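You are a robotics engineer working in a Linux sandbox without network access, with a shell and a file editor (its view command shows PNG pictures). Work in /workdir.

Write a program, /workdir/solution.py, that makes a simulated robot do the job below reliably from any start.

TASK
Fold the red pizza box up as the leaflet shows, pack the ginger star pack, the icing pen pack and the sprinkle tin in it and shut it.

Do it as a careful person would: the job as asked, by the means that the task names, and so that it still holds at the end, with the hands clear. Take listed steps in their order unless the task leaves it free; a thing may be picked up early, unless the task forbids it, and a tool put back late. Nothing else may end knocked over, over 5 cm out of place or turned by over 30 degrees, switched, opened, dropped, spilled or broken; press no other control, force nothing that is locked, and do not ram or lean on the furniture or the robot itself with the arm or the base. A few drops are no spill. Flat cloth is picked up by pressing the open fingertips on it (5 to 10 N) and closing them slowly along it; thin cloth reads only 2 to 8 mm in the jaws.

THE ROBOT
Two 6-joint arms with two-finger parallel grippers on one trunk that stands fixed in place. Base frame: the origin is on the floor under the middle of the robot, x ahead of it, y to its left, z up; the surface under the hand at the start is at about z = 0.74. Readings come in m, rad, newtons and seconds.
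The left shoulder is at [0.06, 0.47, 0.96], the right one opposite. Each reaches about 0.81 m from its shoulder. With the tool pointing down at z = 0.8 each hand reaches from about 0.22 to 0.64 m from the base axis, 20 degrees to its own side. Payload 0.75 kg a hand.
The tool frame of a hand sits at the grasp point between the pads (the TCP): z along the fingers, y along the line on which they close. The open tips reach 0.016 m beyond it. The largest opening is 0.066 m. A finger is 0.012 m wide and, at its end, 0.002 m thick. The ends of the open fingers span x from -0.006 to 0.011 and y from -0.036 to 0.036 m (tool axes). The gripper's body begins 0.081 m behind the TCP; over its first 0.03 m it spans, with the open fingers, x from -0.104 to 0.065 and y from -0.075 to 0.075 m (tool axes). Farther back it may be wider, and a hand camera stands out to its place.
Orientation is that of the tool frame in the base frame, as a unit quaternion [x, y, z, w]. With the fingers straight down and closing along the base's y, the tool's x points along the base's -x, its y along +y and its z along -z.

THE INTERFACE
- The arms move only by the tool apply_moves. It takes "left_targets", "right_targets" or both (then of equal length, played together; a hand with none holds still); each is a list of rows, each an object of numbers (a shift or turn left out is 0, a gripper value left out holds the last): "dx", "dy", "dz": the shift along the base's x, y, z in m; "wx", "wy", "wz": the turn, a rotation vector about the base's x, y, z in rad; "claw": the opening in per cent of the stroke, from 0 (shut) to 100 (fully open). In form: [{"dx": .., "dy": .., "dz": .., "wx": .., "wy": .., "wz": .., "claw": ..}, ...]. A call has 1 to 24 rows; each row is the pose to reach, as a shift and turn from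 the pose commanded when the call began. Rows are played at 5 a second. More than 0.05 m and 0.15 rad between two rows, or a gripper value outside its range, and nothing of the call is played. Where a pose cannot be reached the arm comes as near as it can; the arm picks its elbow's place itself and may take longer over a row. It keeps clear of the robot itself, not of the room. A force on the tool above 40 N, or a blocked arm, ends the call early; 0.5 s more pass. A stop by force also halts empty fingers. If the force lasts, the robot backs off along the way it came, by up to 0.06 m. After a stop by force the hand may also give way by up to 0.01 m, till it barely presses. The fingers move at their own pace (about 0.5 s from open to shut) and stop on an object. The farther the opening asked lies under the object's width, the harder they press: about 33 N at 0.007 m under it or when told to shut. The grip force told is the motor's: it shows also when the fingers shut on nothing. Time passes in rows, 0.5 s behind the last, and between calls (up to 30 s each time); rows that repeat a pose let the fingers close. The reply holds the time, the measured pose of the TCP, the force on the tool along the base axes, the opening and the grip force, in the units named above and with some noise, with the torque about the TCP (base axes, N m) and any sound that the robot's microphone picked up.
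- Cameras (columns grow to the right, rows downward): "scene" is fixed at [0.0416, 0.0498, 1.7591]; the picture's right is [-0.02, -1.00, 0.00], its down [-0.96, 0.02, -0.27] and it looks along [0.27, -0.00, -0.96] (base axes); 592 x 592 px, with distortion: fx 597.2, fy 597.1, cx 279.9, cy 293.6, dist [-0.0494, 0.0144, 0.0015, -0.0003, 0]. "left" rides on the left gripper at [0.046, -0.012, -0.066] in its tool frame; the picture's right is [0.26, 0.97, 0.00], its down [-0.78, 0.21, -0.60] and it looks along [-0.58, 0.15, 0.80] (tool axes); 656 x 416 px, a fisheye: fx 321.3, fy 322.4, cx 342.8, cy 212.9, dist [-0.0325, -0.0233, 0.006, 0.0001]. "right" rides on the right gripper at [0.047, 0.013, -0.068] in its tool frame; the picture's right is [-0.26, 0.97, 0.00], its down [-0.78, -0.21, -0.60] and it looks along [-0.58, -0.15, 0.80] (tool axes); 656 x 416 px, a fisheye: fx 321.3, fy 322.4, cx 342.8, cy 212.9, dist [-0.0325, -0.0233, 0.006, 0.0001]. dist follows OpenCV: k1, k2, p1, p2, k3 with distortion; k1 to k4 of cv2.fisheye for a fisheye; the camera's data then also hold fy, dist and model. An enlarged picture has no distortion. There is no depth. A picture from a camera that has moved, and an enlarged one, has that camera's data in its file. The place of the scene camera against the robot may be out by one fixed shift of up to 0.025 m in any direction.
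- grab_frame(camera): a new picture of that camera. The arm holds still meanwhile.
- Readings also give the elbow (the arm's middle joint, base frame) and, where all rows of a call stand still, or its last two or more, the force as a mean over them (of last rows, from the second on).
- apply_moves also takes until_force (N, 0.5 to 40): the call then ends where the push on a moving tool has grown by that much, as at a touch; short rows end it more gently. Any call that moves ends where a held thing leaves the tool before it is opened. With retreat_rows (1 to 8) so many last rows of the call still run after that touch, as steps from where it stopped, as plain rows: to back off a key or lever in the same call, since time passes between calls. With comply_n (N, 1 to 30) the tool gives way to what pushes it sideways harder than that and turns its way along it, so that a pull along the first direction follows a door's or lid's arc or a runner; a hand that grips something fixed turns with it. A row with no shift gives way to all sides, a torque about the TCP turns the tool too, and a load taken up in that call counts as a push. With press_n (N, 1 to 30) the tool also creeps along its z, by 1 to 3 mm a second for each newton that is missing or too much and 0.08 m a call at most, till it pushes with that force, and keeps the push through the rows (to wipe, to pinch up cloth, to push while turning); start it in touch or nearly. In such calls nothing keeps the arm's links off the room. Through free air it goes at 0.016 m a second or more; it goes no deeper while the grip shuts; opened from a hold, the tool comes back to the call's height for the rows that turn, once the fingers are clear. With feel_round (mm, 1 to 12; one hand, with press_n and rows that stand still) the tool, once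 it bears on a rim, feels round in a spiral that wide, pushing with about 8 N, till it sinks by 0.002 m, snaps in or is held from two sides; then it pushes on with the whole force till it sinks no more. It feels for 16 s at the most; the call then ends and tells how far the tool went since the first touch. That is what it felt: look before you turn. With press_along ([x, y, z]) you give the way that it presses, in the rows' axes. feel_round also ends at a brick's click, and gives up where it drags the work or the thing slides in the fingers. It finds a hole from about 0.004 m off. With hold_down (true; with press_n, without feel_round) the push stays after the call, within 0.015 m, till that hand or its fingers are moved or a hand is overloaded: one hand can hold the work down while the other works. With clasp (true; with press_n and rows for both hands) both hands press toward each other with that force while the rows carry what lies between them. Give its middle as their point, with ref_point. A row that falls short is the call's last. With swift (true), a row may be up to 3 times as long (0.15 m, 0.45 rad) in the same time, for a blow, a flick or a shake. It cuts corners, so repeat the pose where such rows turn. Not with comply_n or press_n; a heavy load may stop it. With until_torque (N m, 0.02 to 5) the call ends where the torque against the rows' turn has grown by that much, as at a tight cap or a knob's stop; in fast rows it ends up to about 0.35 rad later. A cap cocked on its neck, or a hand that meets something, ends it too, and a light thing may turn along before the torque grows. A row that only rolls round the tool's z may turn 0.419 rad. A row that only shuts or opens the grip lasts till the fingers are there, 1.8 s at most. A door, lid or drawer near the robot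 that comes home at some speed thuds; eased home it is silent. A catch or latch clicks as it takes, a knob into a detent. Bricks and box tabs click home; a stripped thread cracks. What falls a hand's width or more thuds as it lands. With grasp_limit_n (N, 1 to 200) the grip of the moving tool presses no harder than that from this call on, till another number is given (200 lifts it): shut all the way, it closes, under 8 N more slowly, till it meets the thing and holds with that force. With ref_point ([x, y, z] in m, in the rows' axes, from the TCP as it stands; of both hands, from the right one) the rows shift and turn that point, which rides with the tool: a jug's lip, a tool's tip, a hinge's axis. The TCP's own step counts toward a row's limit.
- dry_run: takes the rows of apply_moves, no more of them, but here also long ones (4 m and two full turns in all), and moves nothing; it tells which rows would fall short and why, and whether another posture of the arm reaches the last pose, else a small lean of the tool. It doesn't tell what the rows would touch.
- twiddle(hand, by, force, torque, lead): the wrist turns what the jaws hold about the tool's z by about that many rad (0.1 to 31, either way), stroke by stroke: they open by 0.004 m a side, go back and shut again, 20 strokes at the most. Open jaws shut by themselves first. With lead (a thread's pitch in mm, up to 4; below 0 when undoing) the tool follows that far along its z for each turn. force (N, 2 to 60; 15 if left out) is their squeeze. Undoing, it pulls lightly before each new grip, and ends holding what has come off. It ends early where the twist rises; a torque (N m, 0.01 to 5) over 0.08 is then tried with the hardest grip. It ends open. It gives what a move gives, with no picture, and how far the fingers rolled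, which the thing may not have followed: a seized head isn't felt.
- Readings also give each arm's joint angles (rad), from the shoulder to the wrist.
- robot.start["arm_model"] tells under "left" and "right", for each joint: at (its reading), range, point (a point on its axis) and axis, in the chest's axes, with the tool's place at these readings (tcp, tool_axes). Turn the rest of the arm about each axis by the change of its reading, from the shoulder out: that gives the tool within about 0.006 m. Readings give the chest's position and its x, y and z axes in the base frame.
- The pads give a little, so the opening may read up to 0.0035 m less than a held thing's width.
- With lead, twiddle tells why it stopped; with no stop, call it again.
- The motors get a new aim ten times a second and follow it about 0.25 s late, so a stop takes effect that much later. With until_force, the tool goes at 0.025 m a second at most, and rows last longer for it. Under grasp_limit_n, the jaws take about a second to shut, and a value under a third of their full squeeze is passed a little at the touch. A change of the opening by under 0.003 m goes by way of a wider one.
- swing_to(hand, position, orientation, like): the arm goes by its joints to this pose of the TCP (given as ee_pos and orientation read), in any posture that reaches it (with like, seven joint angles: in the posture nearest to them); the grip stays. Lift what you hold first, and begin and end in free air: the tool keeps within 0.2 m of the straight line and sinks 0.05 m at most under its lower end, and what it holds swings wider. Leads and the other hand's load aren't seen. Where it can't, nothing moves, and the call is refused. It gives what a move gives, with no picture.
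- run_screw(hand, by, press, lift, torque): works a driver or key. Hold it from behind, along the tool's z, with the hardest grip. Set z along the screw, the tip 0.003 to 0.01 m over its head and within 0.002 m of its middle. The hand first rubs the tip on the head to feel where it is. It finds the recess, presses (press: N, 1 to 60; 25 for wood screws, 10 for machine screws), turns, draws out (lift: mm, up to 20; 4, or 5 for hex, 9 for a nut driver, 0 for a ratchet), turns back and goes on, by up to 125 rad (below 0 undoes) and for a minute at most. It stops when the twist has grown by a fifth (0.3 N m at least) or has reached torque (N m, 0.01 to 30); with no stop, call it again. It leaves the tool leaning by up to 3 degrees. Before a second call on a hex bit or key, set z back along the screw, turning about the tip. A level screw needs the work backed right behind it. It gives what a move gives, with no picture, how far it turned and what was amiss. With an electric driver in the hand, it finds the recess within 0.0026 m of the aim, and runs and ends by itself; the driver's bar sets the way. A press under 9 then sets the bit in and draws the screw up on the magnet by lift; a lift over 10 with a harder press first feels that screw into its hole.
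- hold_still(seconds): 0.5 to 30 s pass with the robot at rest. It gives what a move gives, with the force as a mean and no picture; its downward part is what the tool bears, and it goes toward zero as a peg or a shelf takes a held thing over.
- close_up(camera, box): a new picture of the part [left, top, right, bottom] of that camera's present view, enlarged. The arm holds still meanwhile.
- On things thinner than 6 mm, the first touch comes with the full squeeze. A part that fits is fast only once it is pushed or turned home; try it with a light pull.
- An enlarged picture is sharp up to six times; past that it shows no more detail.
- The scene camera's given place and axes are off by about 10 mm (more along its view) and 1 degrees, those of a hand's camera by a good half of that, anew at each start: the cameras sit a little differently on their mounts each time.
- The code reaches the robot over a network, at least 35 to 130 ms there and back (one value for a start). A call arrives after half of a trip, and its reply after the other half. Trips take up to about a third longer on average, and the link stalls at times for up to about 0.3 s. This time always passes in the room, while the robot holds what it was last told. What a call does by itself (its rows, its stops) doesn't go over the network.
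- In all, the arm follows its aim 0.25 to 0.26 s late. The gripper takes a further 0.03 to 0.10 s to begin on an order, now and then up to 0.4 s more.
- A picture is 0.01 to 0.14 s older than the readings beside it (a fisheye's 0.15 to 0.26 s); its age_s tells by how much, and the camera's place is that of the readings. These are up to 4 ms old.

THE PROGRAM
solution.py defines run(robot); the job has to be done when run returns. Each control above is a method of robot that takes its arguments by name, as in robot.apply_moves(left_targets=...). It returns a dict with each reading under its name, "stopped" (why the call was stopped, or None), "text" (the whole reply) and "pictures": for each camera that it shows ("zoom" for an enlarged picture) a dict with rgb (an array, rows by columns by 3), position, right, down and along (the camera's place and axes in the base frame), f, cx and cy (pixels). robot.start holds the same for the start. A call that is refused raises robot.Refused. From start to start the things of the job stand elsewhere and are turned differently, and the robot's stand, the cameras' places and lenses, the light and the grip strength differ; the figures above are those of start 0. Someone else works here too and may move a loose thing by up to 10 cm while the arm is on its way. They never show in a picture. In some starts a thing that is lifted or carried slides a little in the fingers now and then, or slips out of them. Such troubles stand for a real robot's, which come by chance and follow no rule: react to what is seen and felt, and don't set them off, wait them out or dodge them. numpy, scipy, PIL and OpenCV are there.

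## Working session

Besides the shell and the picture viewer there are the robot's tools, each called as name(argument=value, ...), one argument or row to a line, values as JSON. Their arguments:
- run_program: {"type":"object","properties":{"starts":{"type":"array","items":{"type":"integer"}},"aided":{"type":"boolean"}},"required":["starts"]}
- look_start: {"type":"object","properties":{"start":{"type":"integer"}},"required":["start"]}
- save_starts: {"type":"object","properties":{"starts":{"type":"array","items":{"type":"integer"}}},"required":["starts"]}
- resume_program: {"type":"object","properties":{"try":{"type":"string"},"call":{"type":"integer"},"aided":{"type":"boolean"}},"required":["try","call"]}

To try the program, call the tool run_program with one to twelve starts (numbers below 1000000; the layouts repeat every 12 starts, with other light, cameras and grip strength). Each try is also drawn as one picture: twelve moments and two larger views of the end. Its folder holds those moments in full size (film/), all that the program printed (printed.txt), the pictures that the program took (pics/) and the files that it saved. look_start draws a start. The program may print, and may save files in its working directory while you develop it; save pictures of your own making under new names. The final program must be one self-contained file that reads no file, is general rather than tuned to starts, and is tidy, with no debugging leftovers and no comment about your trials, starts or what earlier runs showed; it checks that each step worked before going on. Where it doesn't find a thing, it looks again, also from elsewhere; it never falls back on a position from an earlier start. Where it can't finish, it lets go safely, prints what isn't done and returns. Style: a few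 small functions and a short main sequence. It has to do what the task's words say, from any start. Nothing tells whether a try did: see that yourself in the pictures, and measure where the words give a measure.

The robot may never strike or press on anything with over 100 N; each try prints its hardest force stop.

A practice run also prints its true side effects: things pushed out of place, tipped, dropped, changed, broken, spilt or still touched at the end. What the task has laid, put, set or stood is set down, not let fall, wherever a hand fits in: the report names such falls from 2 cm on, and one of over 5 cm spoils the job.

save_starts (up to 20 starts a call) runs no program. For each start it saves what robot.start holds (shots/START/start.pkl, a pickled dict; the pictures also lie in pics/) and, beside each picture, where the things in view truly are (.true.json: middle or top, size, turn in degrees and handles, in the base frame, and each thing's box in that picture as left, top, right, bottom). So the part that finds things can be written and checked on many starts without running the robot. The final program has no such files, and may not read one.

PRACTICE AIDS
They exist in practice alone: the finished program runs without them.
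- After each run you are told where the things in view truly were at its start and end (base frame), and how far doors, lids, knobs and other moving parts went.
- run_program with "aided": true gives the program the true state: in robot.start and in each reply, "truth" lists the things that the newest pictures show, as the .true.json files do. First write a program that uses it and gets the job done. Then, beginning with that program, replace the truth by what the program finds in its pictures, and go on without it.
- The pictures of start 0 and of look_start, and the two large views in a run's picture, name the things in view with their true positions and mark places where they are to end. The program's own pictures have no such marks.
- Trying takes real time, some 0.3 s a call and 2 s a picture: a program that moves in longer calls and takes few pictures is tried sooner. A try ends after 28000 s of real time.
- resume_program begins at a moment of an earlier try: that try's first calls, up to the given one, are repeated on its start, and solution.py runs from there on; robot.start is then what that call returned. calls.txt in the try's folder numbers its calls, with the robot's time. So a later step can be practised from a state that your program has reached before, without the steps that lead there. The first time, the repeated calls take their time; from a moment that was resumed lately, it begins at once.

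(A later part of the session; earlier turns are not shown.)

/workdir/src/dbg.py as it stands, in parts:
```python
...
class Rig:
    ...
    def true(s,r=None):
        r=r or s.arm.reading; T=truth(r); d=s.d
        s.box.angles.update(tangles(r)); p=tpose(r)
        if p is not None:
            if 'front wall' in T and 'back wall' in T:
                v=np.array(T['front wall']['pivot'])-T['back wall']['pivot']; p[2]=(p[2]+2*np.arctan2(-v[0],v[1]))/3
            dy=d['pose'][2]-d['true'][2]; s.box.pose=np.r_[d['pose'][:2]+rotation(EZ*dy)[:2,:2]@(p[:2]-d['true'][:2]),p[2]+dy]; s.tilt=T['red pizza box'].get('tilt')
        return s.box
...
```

View /workdir/runs/036_start10/film.png

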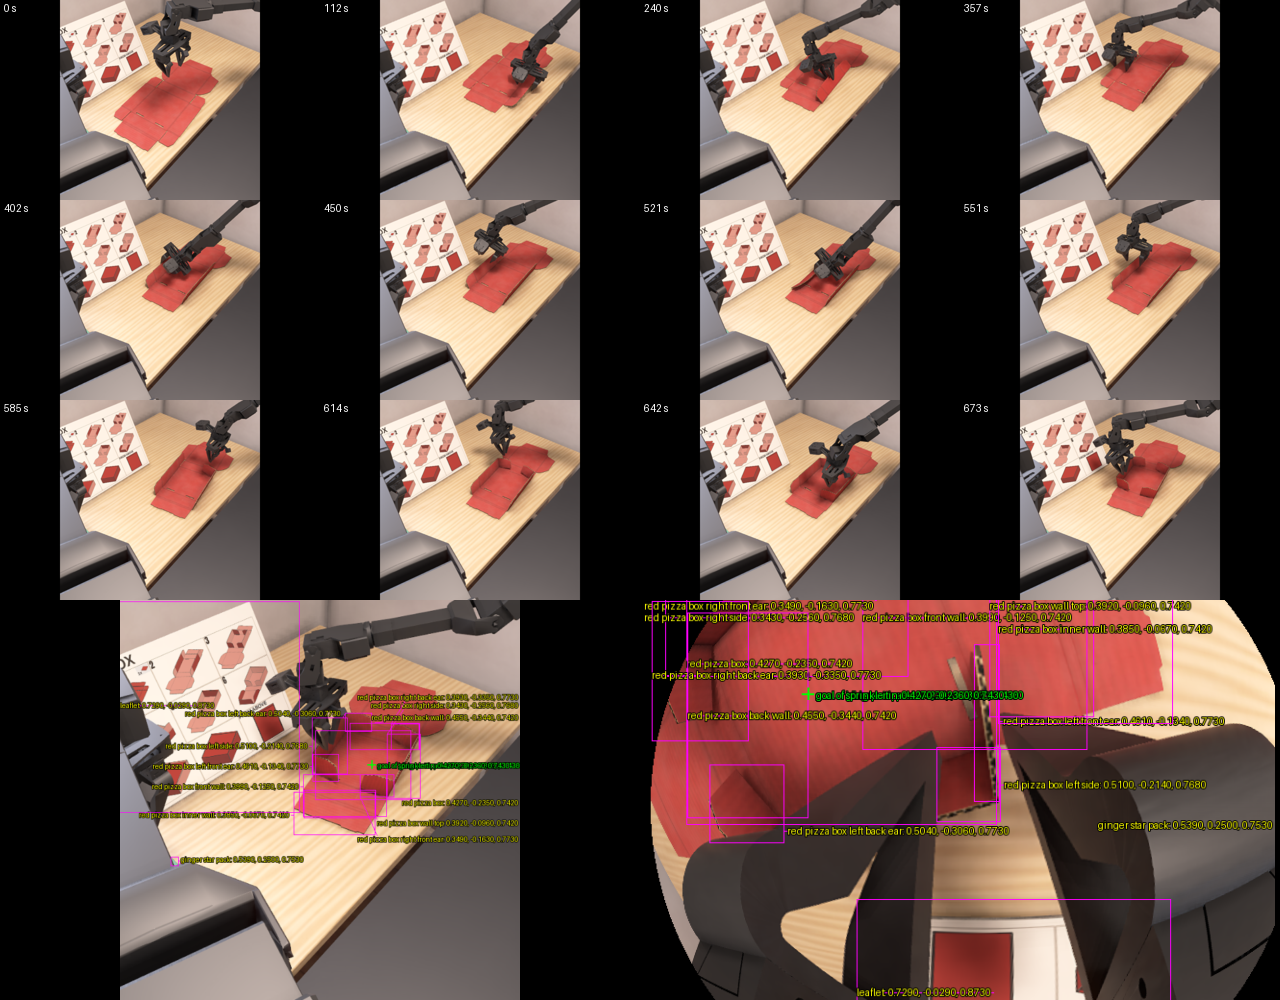

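View /workdir/tmp/leaf.png

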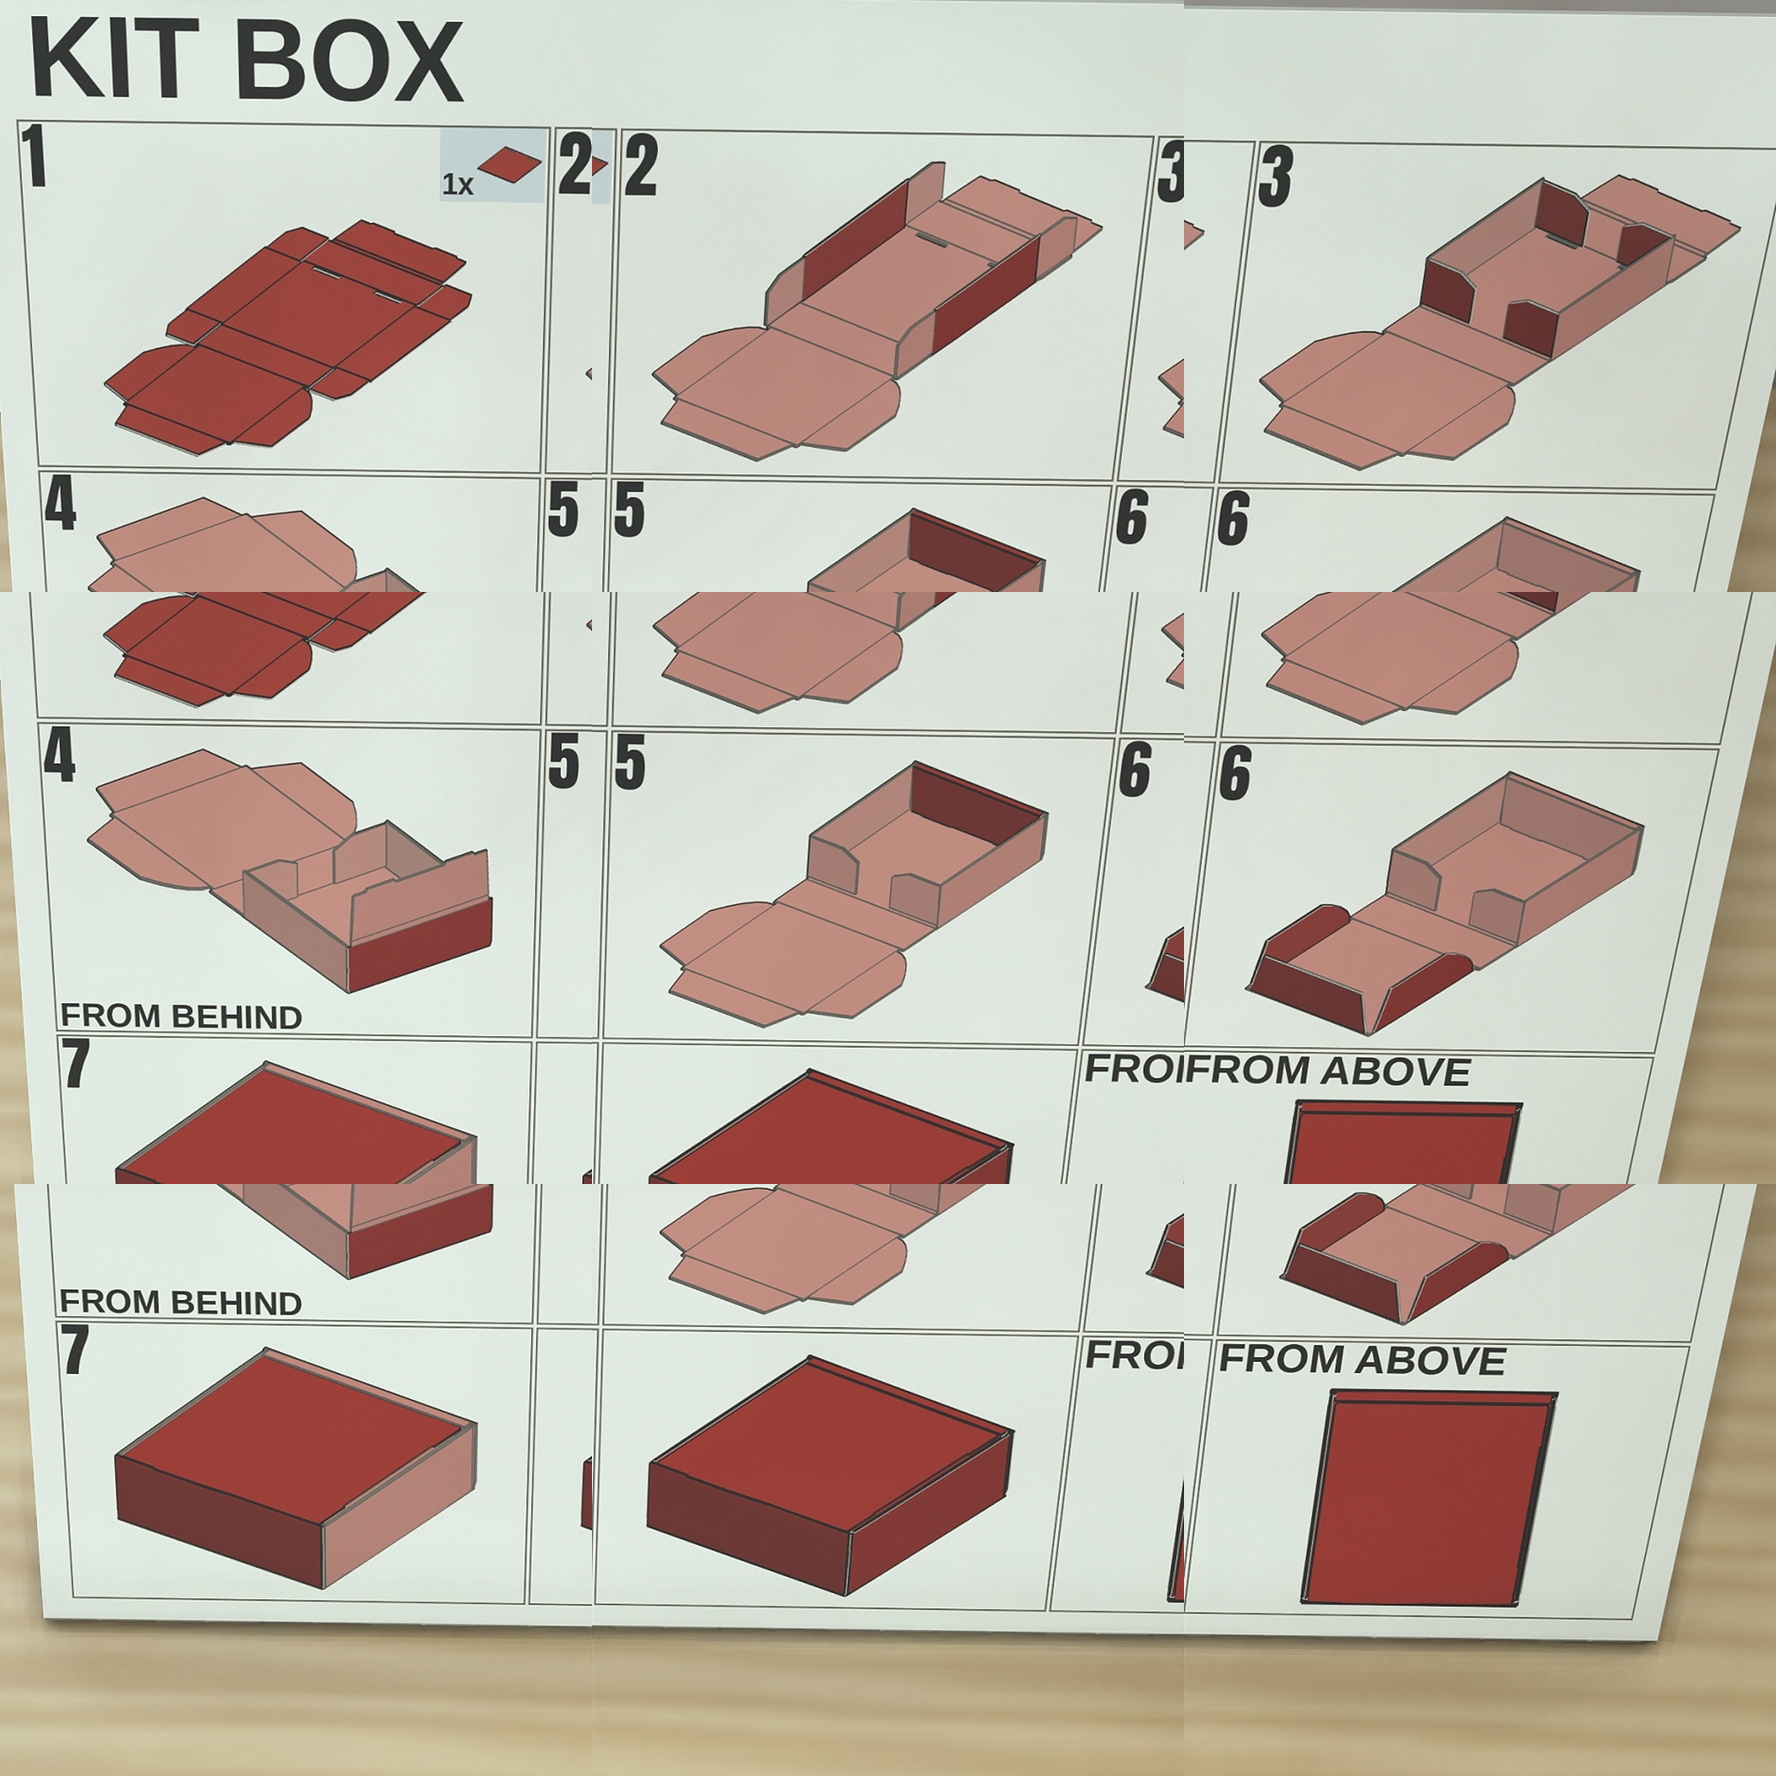

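```bash
cd /workdir && cat tmp/lay.py | head -40; python3 -c "import mujoco" ; python3 - <<'E'
import json,glob
for n in range(12):
    T={}
    for f in glob.glob(f'shots/{n}/**/*.true.json',recursive=True):
        d=json.load(open(f)); d=d if isinstance(d,list) else d.get('things',d)
        for t in d: T[t['name']]=t
    print(n,[(k[:8],{a:b for a,b in t.items() if a in('centre','yaw','size','top')}) for k,t in T.items() if k in('leaflet','red pizza box')], [k for k in T if 'pizza' not in k])
E
```

```text
exec(open('src/base0.py').read()+open('src/kin.py').read()+open('src/vis0.py').read())
import pickle,json,glob
tiles=[]
for s in range(12):
    st=pickle.load(open(f'shots/{s}/start.pkl','rb')); T={}
    for f in glob.glob(f'shots/{s}/pics/*.true.json'):
        j=json.load(open(f)); j=j['things'] if isinstance(j,dict) and 'things' in j else j
        for t in j: T[t['name']]=t
    print(s,*[(n[:4],np.round(T[n]['centre'][:2],2).tolist(),T[n].get('yaw')) for n in('red pizza box','leaflet','ginger star pack','icing pen pack','sprinkle tin') if n in T],np.round(st['left_ee_pos'],2),np.round(st['right_ee_pos'],2))
    cam=Cam(st['pictures']['scene']); xs=np.arange(1.0,-.05,-.004); ys=np.arange(.6,-.85,-.004)
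    P=np.stack(np.broadcast_arrays(xs[:,None],ys[None],.74),-1)
    im=sample(cam.rgb,cam.pix(P)).copy()
    for y in(.47,-.47): cv2.circle(im,(int((.6-y)/.004),int((1-.06)/.004)),int(.565/.004),(0,255,0),1)
    cv2.line(im,(0,int((1-.177)/.004)),(400,int((1-.177)/.004)),(0,0,255),1)
    cv2.putText(im,str(s),(5,20),0,.7,(255,255,0),2); tiles.append(im)
cv2.imwrite('tmp/m.png',np.vstack([np.hstack(tiles[i:i+4]) for i in(0,4,8)])[...,::-1])
0 [('red pizz', {'centre': [0.315, -0.044, 0.741], 'size': [0.163, 0.173, 0.003], 'yaw': -179.0})] ['ginger star pack', 'icing pen pack', 'sprinkle tin']
1 [('red pizz', {'centre': [0.404, -0.022, 0.741], 'size': [0.163, 0.173, 0.003], 'yaw': -171.0})] ['ginger star pack', 'icing pen pack', 'sprinkle tin']
2 [('red pizz', {'centre': [0.4, -0.038, 0.742], 'size': [0.163, 0.173, 0.003], 'yaw': -159.0})] ['ginger star pack', 'icing pen pack', 'sprinkle tin']
3 [('red pizz', {'centre': [0.384, -0.041, 0.741], 'size': [0.163, 0.173, 0.003], 'yaw': -149.0})] ['ginger star pack', 'icing pen pack', 'sprinkle tin']
4 [('red pizz', {'centre': [0.502, -0.028, 0.741], 'size': [0.163, 0.173, 0.003], 'yaw': -179.0})] ['ginger star pack', 'icing pen pack', 'sprinkle tin']
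5 [('red pizz', {'centre': [0.438, -0.076, 0.741], 'size': [0.163, 0.173, 0.003], 'yaw': 159.0})] ['ginger star pack', 'icing pen pack', 'sprinkle tin']
6 [('red pizz', {'centre': [0.462, -0.006, 0.741], 'size': [0.163, 0.173, 0.003], 'yaw': 158.0})] ['ginger star pack', 'icing pen pack', 'sprinkle tin']
7 [('red pizz', {'centre': [0.446, -0.072, 0.741], 'size': [0.163, 0.173, 0.003], 'yaw': 169.0})] ['ginger star pack', 'icing pen pack', 'sprinkle tin']
8 [('red pizz', {'centre': [0.422, -0.311, 0.741], 'size': [0.163, 0.173, 0.003], 'yaw': 130.0}), ('leaflet', {'centre': [0.534, -0.526, 0.873], 'size': [0.42, 0.193, 0.265], 'yaw': -137.0})] ['ginger star pack', 'icing pen pack', 'sprinkle tin', 'leaflet']
9 [('red pizz', {'centre': [0.419, 0.004, 0.741], 'size': [0.163, 0.173, 0.003], 'yaw': -177.0})] ['ginger star pack', 'icing pen pack', 'sprinkle tin']
10 [('red pizz', {'centre': [0.398, -0.049, 0.741], 'size': [0.163, 0.173, 0.003], 'yaw': -174.0})] ['ginger star pack', 'icing pen pack', 'sprinkle tin']
11 [('red pizz', {'centre': [0.365, -0.057, 0.741], 'size': [0.163, 0.173, 0.003], 'yaw': -143.0})] ['ginger star pack', 'icing pen pack', 'sprinkle tin']
```

View /workdir/tmp/starts.png

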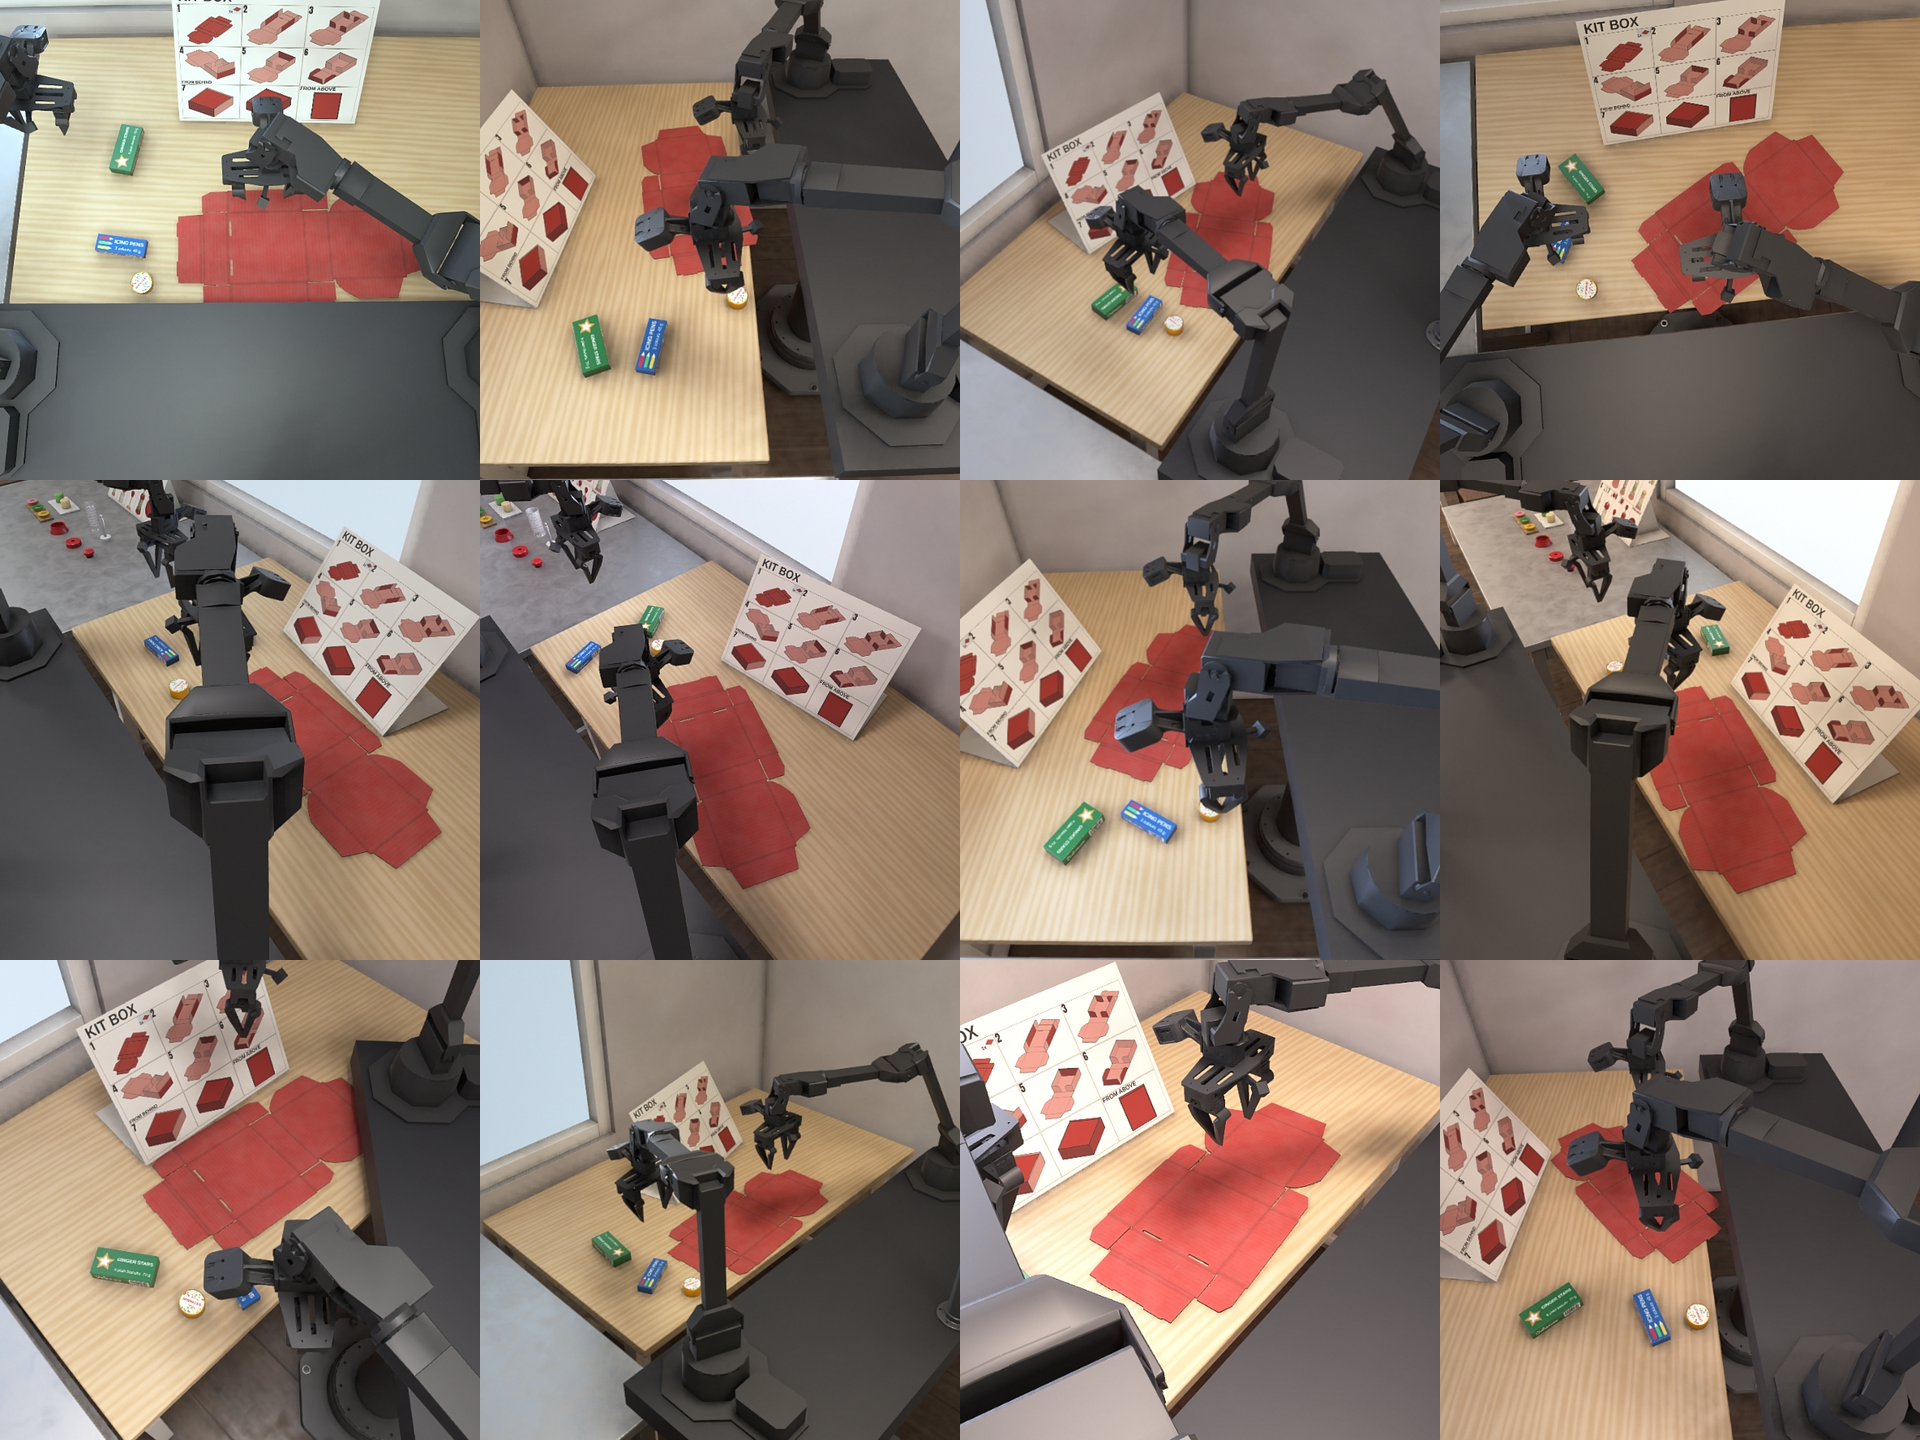

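```bash
cd /workdir && python3 tmp/lay.py
```

```text
0 ('red ', [0.32, -0.04], -179.0) ('ging', [0.55, 0.28], -11.0) ('icin', [0.32, 0.28], -98.0) ('spri', [0.23, 0.23], -39.0) [0.46 0.36 1.03] [ 0.35 -0.02  0.99]
1 ('red ', [0.4, -0.02], -171.0) ('ging', [0.61, 0.36], 110.0) ('icin', [0.49, 0.36], -100.0) ('spri', [0.31, 0.25], 58.0) [0.36 0.34 0.99] [0.29 0.01 0.94]
2 ('red ', [0.4, -0.04], -159.0) ('ging', [0.54, 0.25], 81.0) ('icin', [0.45, 0.25], -88.0) ('spri', [0.37, 0.25], 172.0) [0.37 0.36 1.05] [ 0.35 -0.04  1.01]
3 ('red ', [0.38, -0.04], -149.0) ('ging', [0.55, 0.27], -147.0) ('icin', [0.41, 0.32], -27.0) ('spri', [0.29, 0.27], 170.0) [0.37 0.29 0.97] [ 0.29 -0.01  1.06]
4 ('red ', [0.5, -0.03], -179.0) ('ging', [0.56, 0.31], -33.0) ('icin', [0.38, 0.37], 95.0) ('spri', [0.35, 0.21], -160.0) [0.41 0.35 0.97] [ 0.28 -0.05  1.05]
5 ('red ', [0.44, -0.08], 159.0) ('ging', [0.56, 0.37], 36.0) ('icin', [0.33, 0.37], 20.0) ('spri', [0.51, 0.26], -82.0) [0.38 0.31 1.05] [ 0.28 -0.05  0.94]
6 ('red ', [0.46, -0.01], 158.0) ('ging', [0.6, 0.33], 57.0) ('icin', [0.46, 0.3], 149.0) ('spri', [0.34, 0.28], 26.0) [0.34 0.4  1.04] [ 0.35 -0.04  0.98]
7 ('red ', [0.45, -0.07], 169.0) ('ging', [0.69, 0.25], 75.0) ('icin', [0.54, 0.27], -53.0) ('spri', [0.38, 0.27], -17.0) [0.34 0.24 1.03] [ 0.34 -0.08  1.01]
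8 ('red ', [0.42, -0.31], 130.0) ('leaf', [0.53, -0.53], -137.0) ('ging', [0.63, -0.08], 172.0) ('icin', [0.44, -0.07], 125.0) ('spri', [0.51, -0.02], 161.0) [0.35 0.06 0.99] [ 0.43 -0.4   1.06]
9 ('red ', [0.42, 0.0], -177.0) ('ging', [0.59, 0.3], -8.0) ('icin', [0.44, 0.3], -64.0) ('spri', [0.33, 0.26], -107.0) [0.4  0.32 0.98] [ 0.35 -0.06  0.97]
10 ('red ', [0.4, -0.05], -174.0) ('ging', [0.54, 0.25], 175.0) ('icin', [0.41, 0.27], -91.0) ('spri', [0.32, 0.23], 15.0) [0.35 0.36 1.07] [ 0.35 -0.04  0.97]
11 ('red ', [0.36, -0.06], -143.0) ('ging', [0.56, 0.25], -143.0) ('icin', [0.36, 0.27], -69.0) ('spri', [0.26, 0.28], -70.0) [0.34 0.24 1.04] [ 0.34 -0.07  1.01]
```

View /workdir/tmp/m.png

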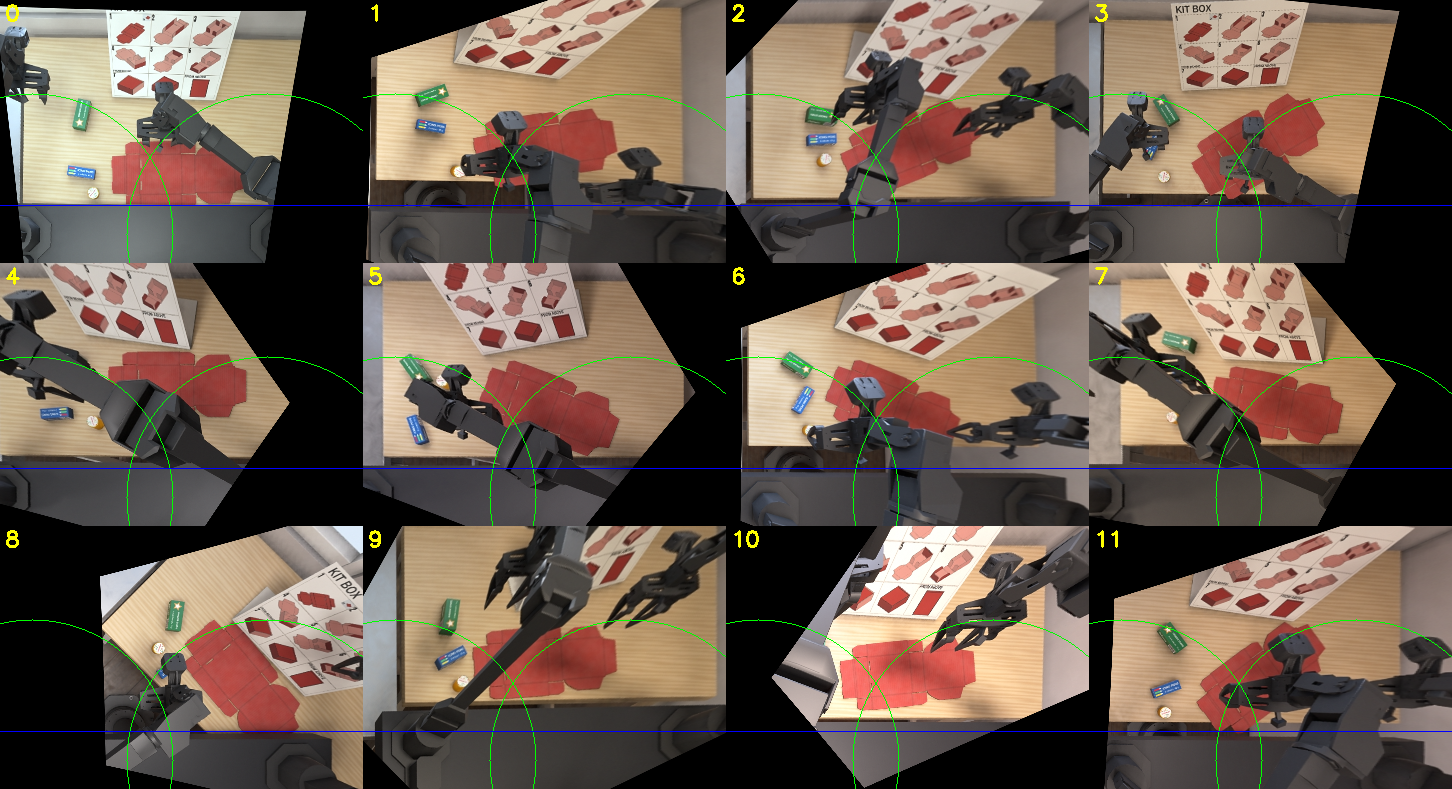

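```bash
cd /workdir && grep -n "def bend" -A26 runs/036_start10/solution.py; tail -22 runs/036_start10/solution.py; sed -n 10,30p runs/036_start10/log.txt | cut -c1-200
```

```text
650:    def bend(self, target):
651-        """Fold a raised flap over, as far toward the target as one stroke can."""
652-        lean, push = 36, 14
653-        self.back = min(JAWS + 0.003 - self.width, 0.85 * self.length)
654-        wide = min(self.back + self.width + 0.012, JAWS)
655-        if self.straddle(wide, push):
656-            limit = lean + 80
657-            if self.back > 0.024:
658-                limit = lean + 89 + np.degrees(np.arcsin(self.back * np.cos(np.radians(lean + 5)) / self.length))
659-            upright = self.aim(-3, min(self.gap(max(self.angle, 72), -3), wide), push, rows=5)
660-            leaning = self.aim(lean, self.gap(lean + 72, lean), push, rows=10)
661-            over = self.aim(lean, self.gap(min(target, limit), lean), push, rows=8)
662-            going = self.arm.move(upright, leaning, over)
663-            NOTE(("over", round(limit)), self)
664-            going and self.arm.move(leaning, self.aim(0, wide, push / 2, rows=6))
665-        self.leave()
666-
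667-
668-def roll_ear(arm, box, name, target):
669-    """Grip an ear from above and turn it about its crease."""
670-    _, s, e = name
671-
672-    def aim(angle, flip, gap, **more):
673-        spin, shift = Box(box.pose, {**box.angles, name: angle}).frames()[name]
674-        return Aim(shift + spin @ mm(119 * s, 119 * e, 0), axes(-s * spin[:, 0], flip * spin[:, 2]), gap, **more)
675-
676-    first = box.angles.get(name, 0)
    for w in('click','thud','crack'):
        if w in t: log('  SOUND',t[max(t.find(w)-40,0):t.find(w)+40].replace('\n',' '))
    return ok
Arm.move=_m
def drag(g,Y,to):
    arm=g.arm; box=g.true(); a=Aim(box.at(0,Y,10),axes(-EZ,box.way(-1,0))); arm.travel(a,TABLE+.04)
    a=a.shifted(-EZ*.007,push=-EZ*15); arm.move(a); d=vec(*to,0)-box.at(0,0)*vec(1,1,0)
    arm.move(a.shifted(d,rows=12,push=-EZ*15+unit(d)*6)); arm.move(arm.aim.shifted(EZ*.02,push=EZ*0,rows=1)); g.brief('dragged')
def tfold(g,name,rest,tries=9):
    for k in range(tries):
        f=Flap(g.arm,g.true(),name)
        if f.angle>rest-3: break
        if f.angle<37 or name=='front': f.pinch()
        else: f.bend(overfold(rest)+(13 if name=='inner' else 0))
        g.brief('%s t=%.0f c=%.1f'%(nm(name),g.arm.reading['time_s'],f.comfort),keep=FLAPS[name][0])
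def run(robot):
    g=Rig(robot,'10'); arm=g.arm
    drag(g,-200,(.42,-.26)); drag(g,-100,(.42,-.25))
    for s in (-1,1): tfold(g,('side',s),83)
    for e in (-1,1):
        for s in(-1,1):
            roll_ear(arm,g.true(),('ear',s,e),155); g.brief('ear t=%.0f'%arm.reading['time_s'])
  23 b 3.8 | 421 -251 4.9  side-=35 | i -75.3 -2.3 2.8 o -127.8 -2.1 24.7 w 56.9 G 9.6  
  41 b 3.8 | 422 -251 5.5  side-=55 | i -75.7 -1.1 3.7 o -117.3 -0.7 38.8 w 54.4 G 8.8  
side- t=106 c=0.9 | 426 -250 5.5  side-=25 | i -70.6 -1.6 60.7 o -133.2 -0.6 80.6 w 65.7 G 0.1  
  closed b -2.8 | 422 -250 5.5  side-=28 | i -80.3 -2.3 2.6 o -124.7 -2.5 0.5 w 44.4 G 9.3  
  23 b -2.8 | 423 -250 5.5  side-=55 | i -80.9 -2.3 2.7 o -120.8 -2.7 19.2 w 43.2 G 5.1  
  41 b -2.8 | 423 -250 5.7  side-=74 | i -80.7 -1.7 3.6 o -112.2 -2.2 30.4 w 41.3 G 2.0  
side- t=138 c=0.9 | 425 -249 6.1  side-=34 | i -74.3 0.1 61.5 o -136.1 0.8 80.8 w 64.7 G 0.1  
  closed b 0.5 | 419 -249 6.7  side-=70 | i -75.0 0.5 2.2 o -92.7 0.6 1.2 w 17.7 G 1.2  
  23 b 0.9 | 420 -249 6.7  side-=109 | i -75.3 0.6 2.9 o -81.4 0.6 5.4 w 6.5 G 0.6  
  41 b 0.9 | 421 -248 6.7  side-=128 | i -75.8 -0.1 3.4 o -79.3 -0.1 6.3 w 4.6 G 0.0  
side- t=182 c=0.9 | 427 -249 6.9  side-=68 | i -70.7 2.6 63.2 o -128.7 3.6 80.8 w 60.7 G 0.0  
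  ('over', 163) b 43.2 | 427 -249 7.1  side-=141 ear-+=-13 ear--=-13 | i -41.6 -0.8 3.6 o -62.2 -0.8 18.7 w 25.5 G 6.1  
side- t=204 c=0.9 | 431 -248 6.9  side-=75 ear-+=-1 ear--=-1 | i -43.6 -2.1 62.6 o -109.4 -1.5 62.8 w 65.8 G 0.1  
  ('over', 165) b 45.3 | 434 -248 7.1  side-=140 ear-+=-11 ear--=-11 | i -40.9 0.3 3.9 o -61.9 0.2 19.3 w 26.1 G 5.4  
side- t=226 c=0.9 | 436 -250 6.9  side-=78 ear-+=-1 ear--=-1 | i -41.4 1.2 64.2 o -107.4 1.3 64.6 w 66.0 G 0.1  
  ('over', 164) b 44.6 | 440 -248 7.4  side-=139 ear-+=-8 ear--=-8 | i -42.5 0.7 3.8 o -62.9 0.5 18.5 w 25.2 G 4.7  
side- t=246 c=1.0 | 443 -250 7.7  side-=79 ear-+=-1 | i -42.7 1.8 62.9 o -108.6 2.6 62.7 w 65.9 G 0.2  
  ('over', 166) b 46.0 | 447 -249 7.4  side-=140 ear-+=-9 ear--=-9 | i -41.0 0.5 3.8 o -62.6 0.2 19.4 w 26.6 G 3.4  
side- t=269 c=1.0 | 449 -250 7.7  side-=80 | i -41.0 2.3 62.1 o -106.6 2.1 61.9 w 65.6 G 0.2  
  closed b -1.5 | 438 -252 7.7   | i 94.2 0.8 2.4 o 134.3 0.5 0.4 w 40.1 G 12.1  
  22 b -1.5 | 432 -252 7.7   | i 95.2 0.6 3.0 o 126.4 0.0 14.6 w 33.3 G 0.0  
```

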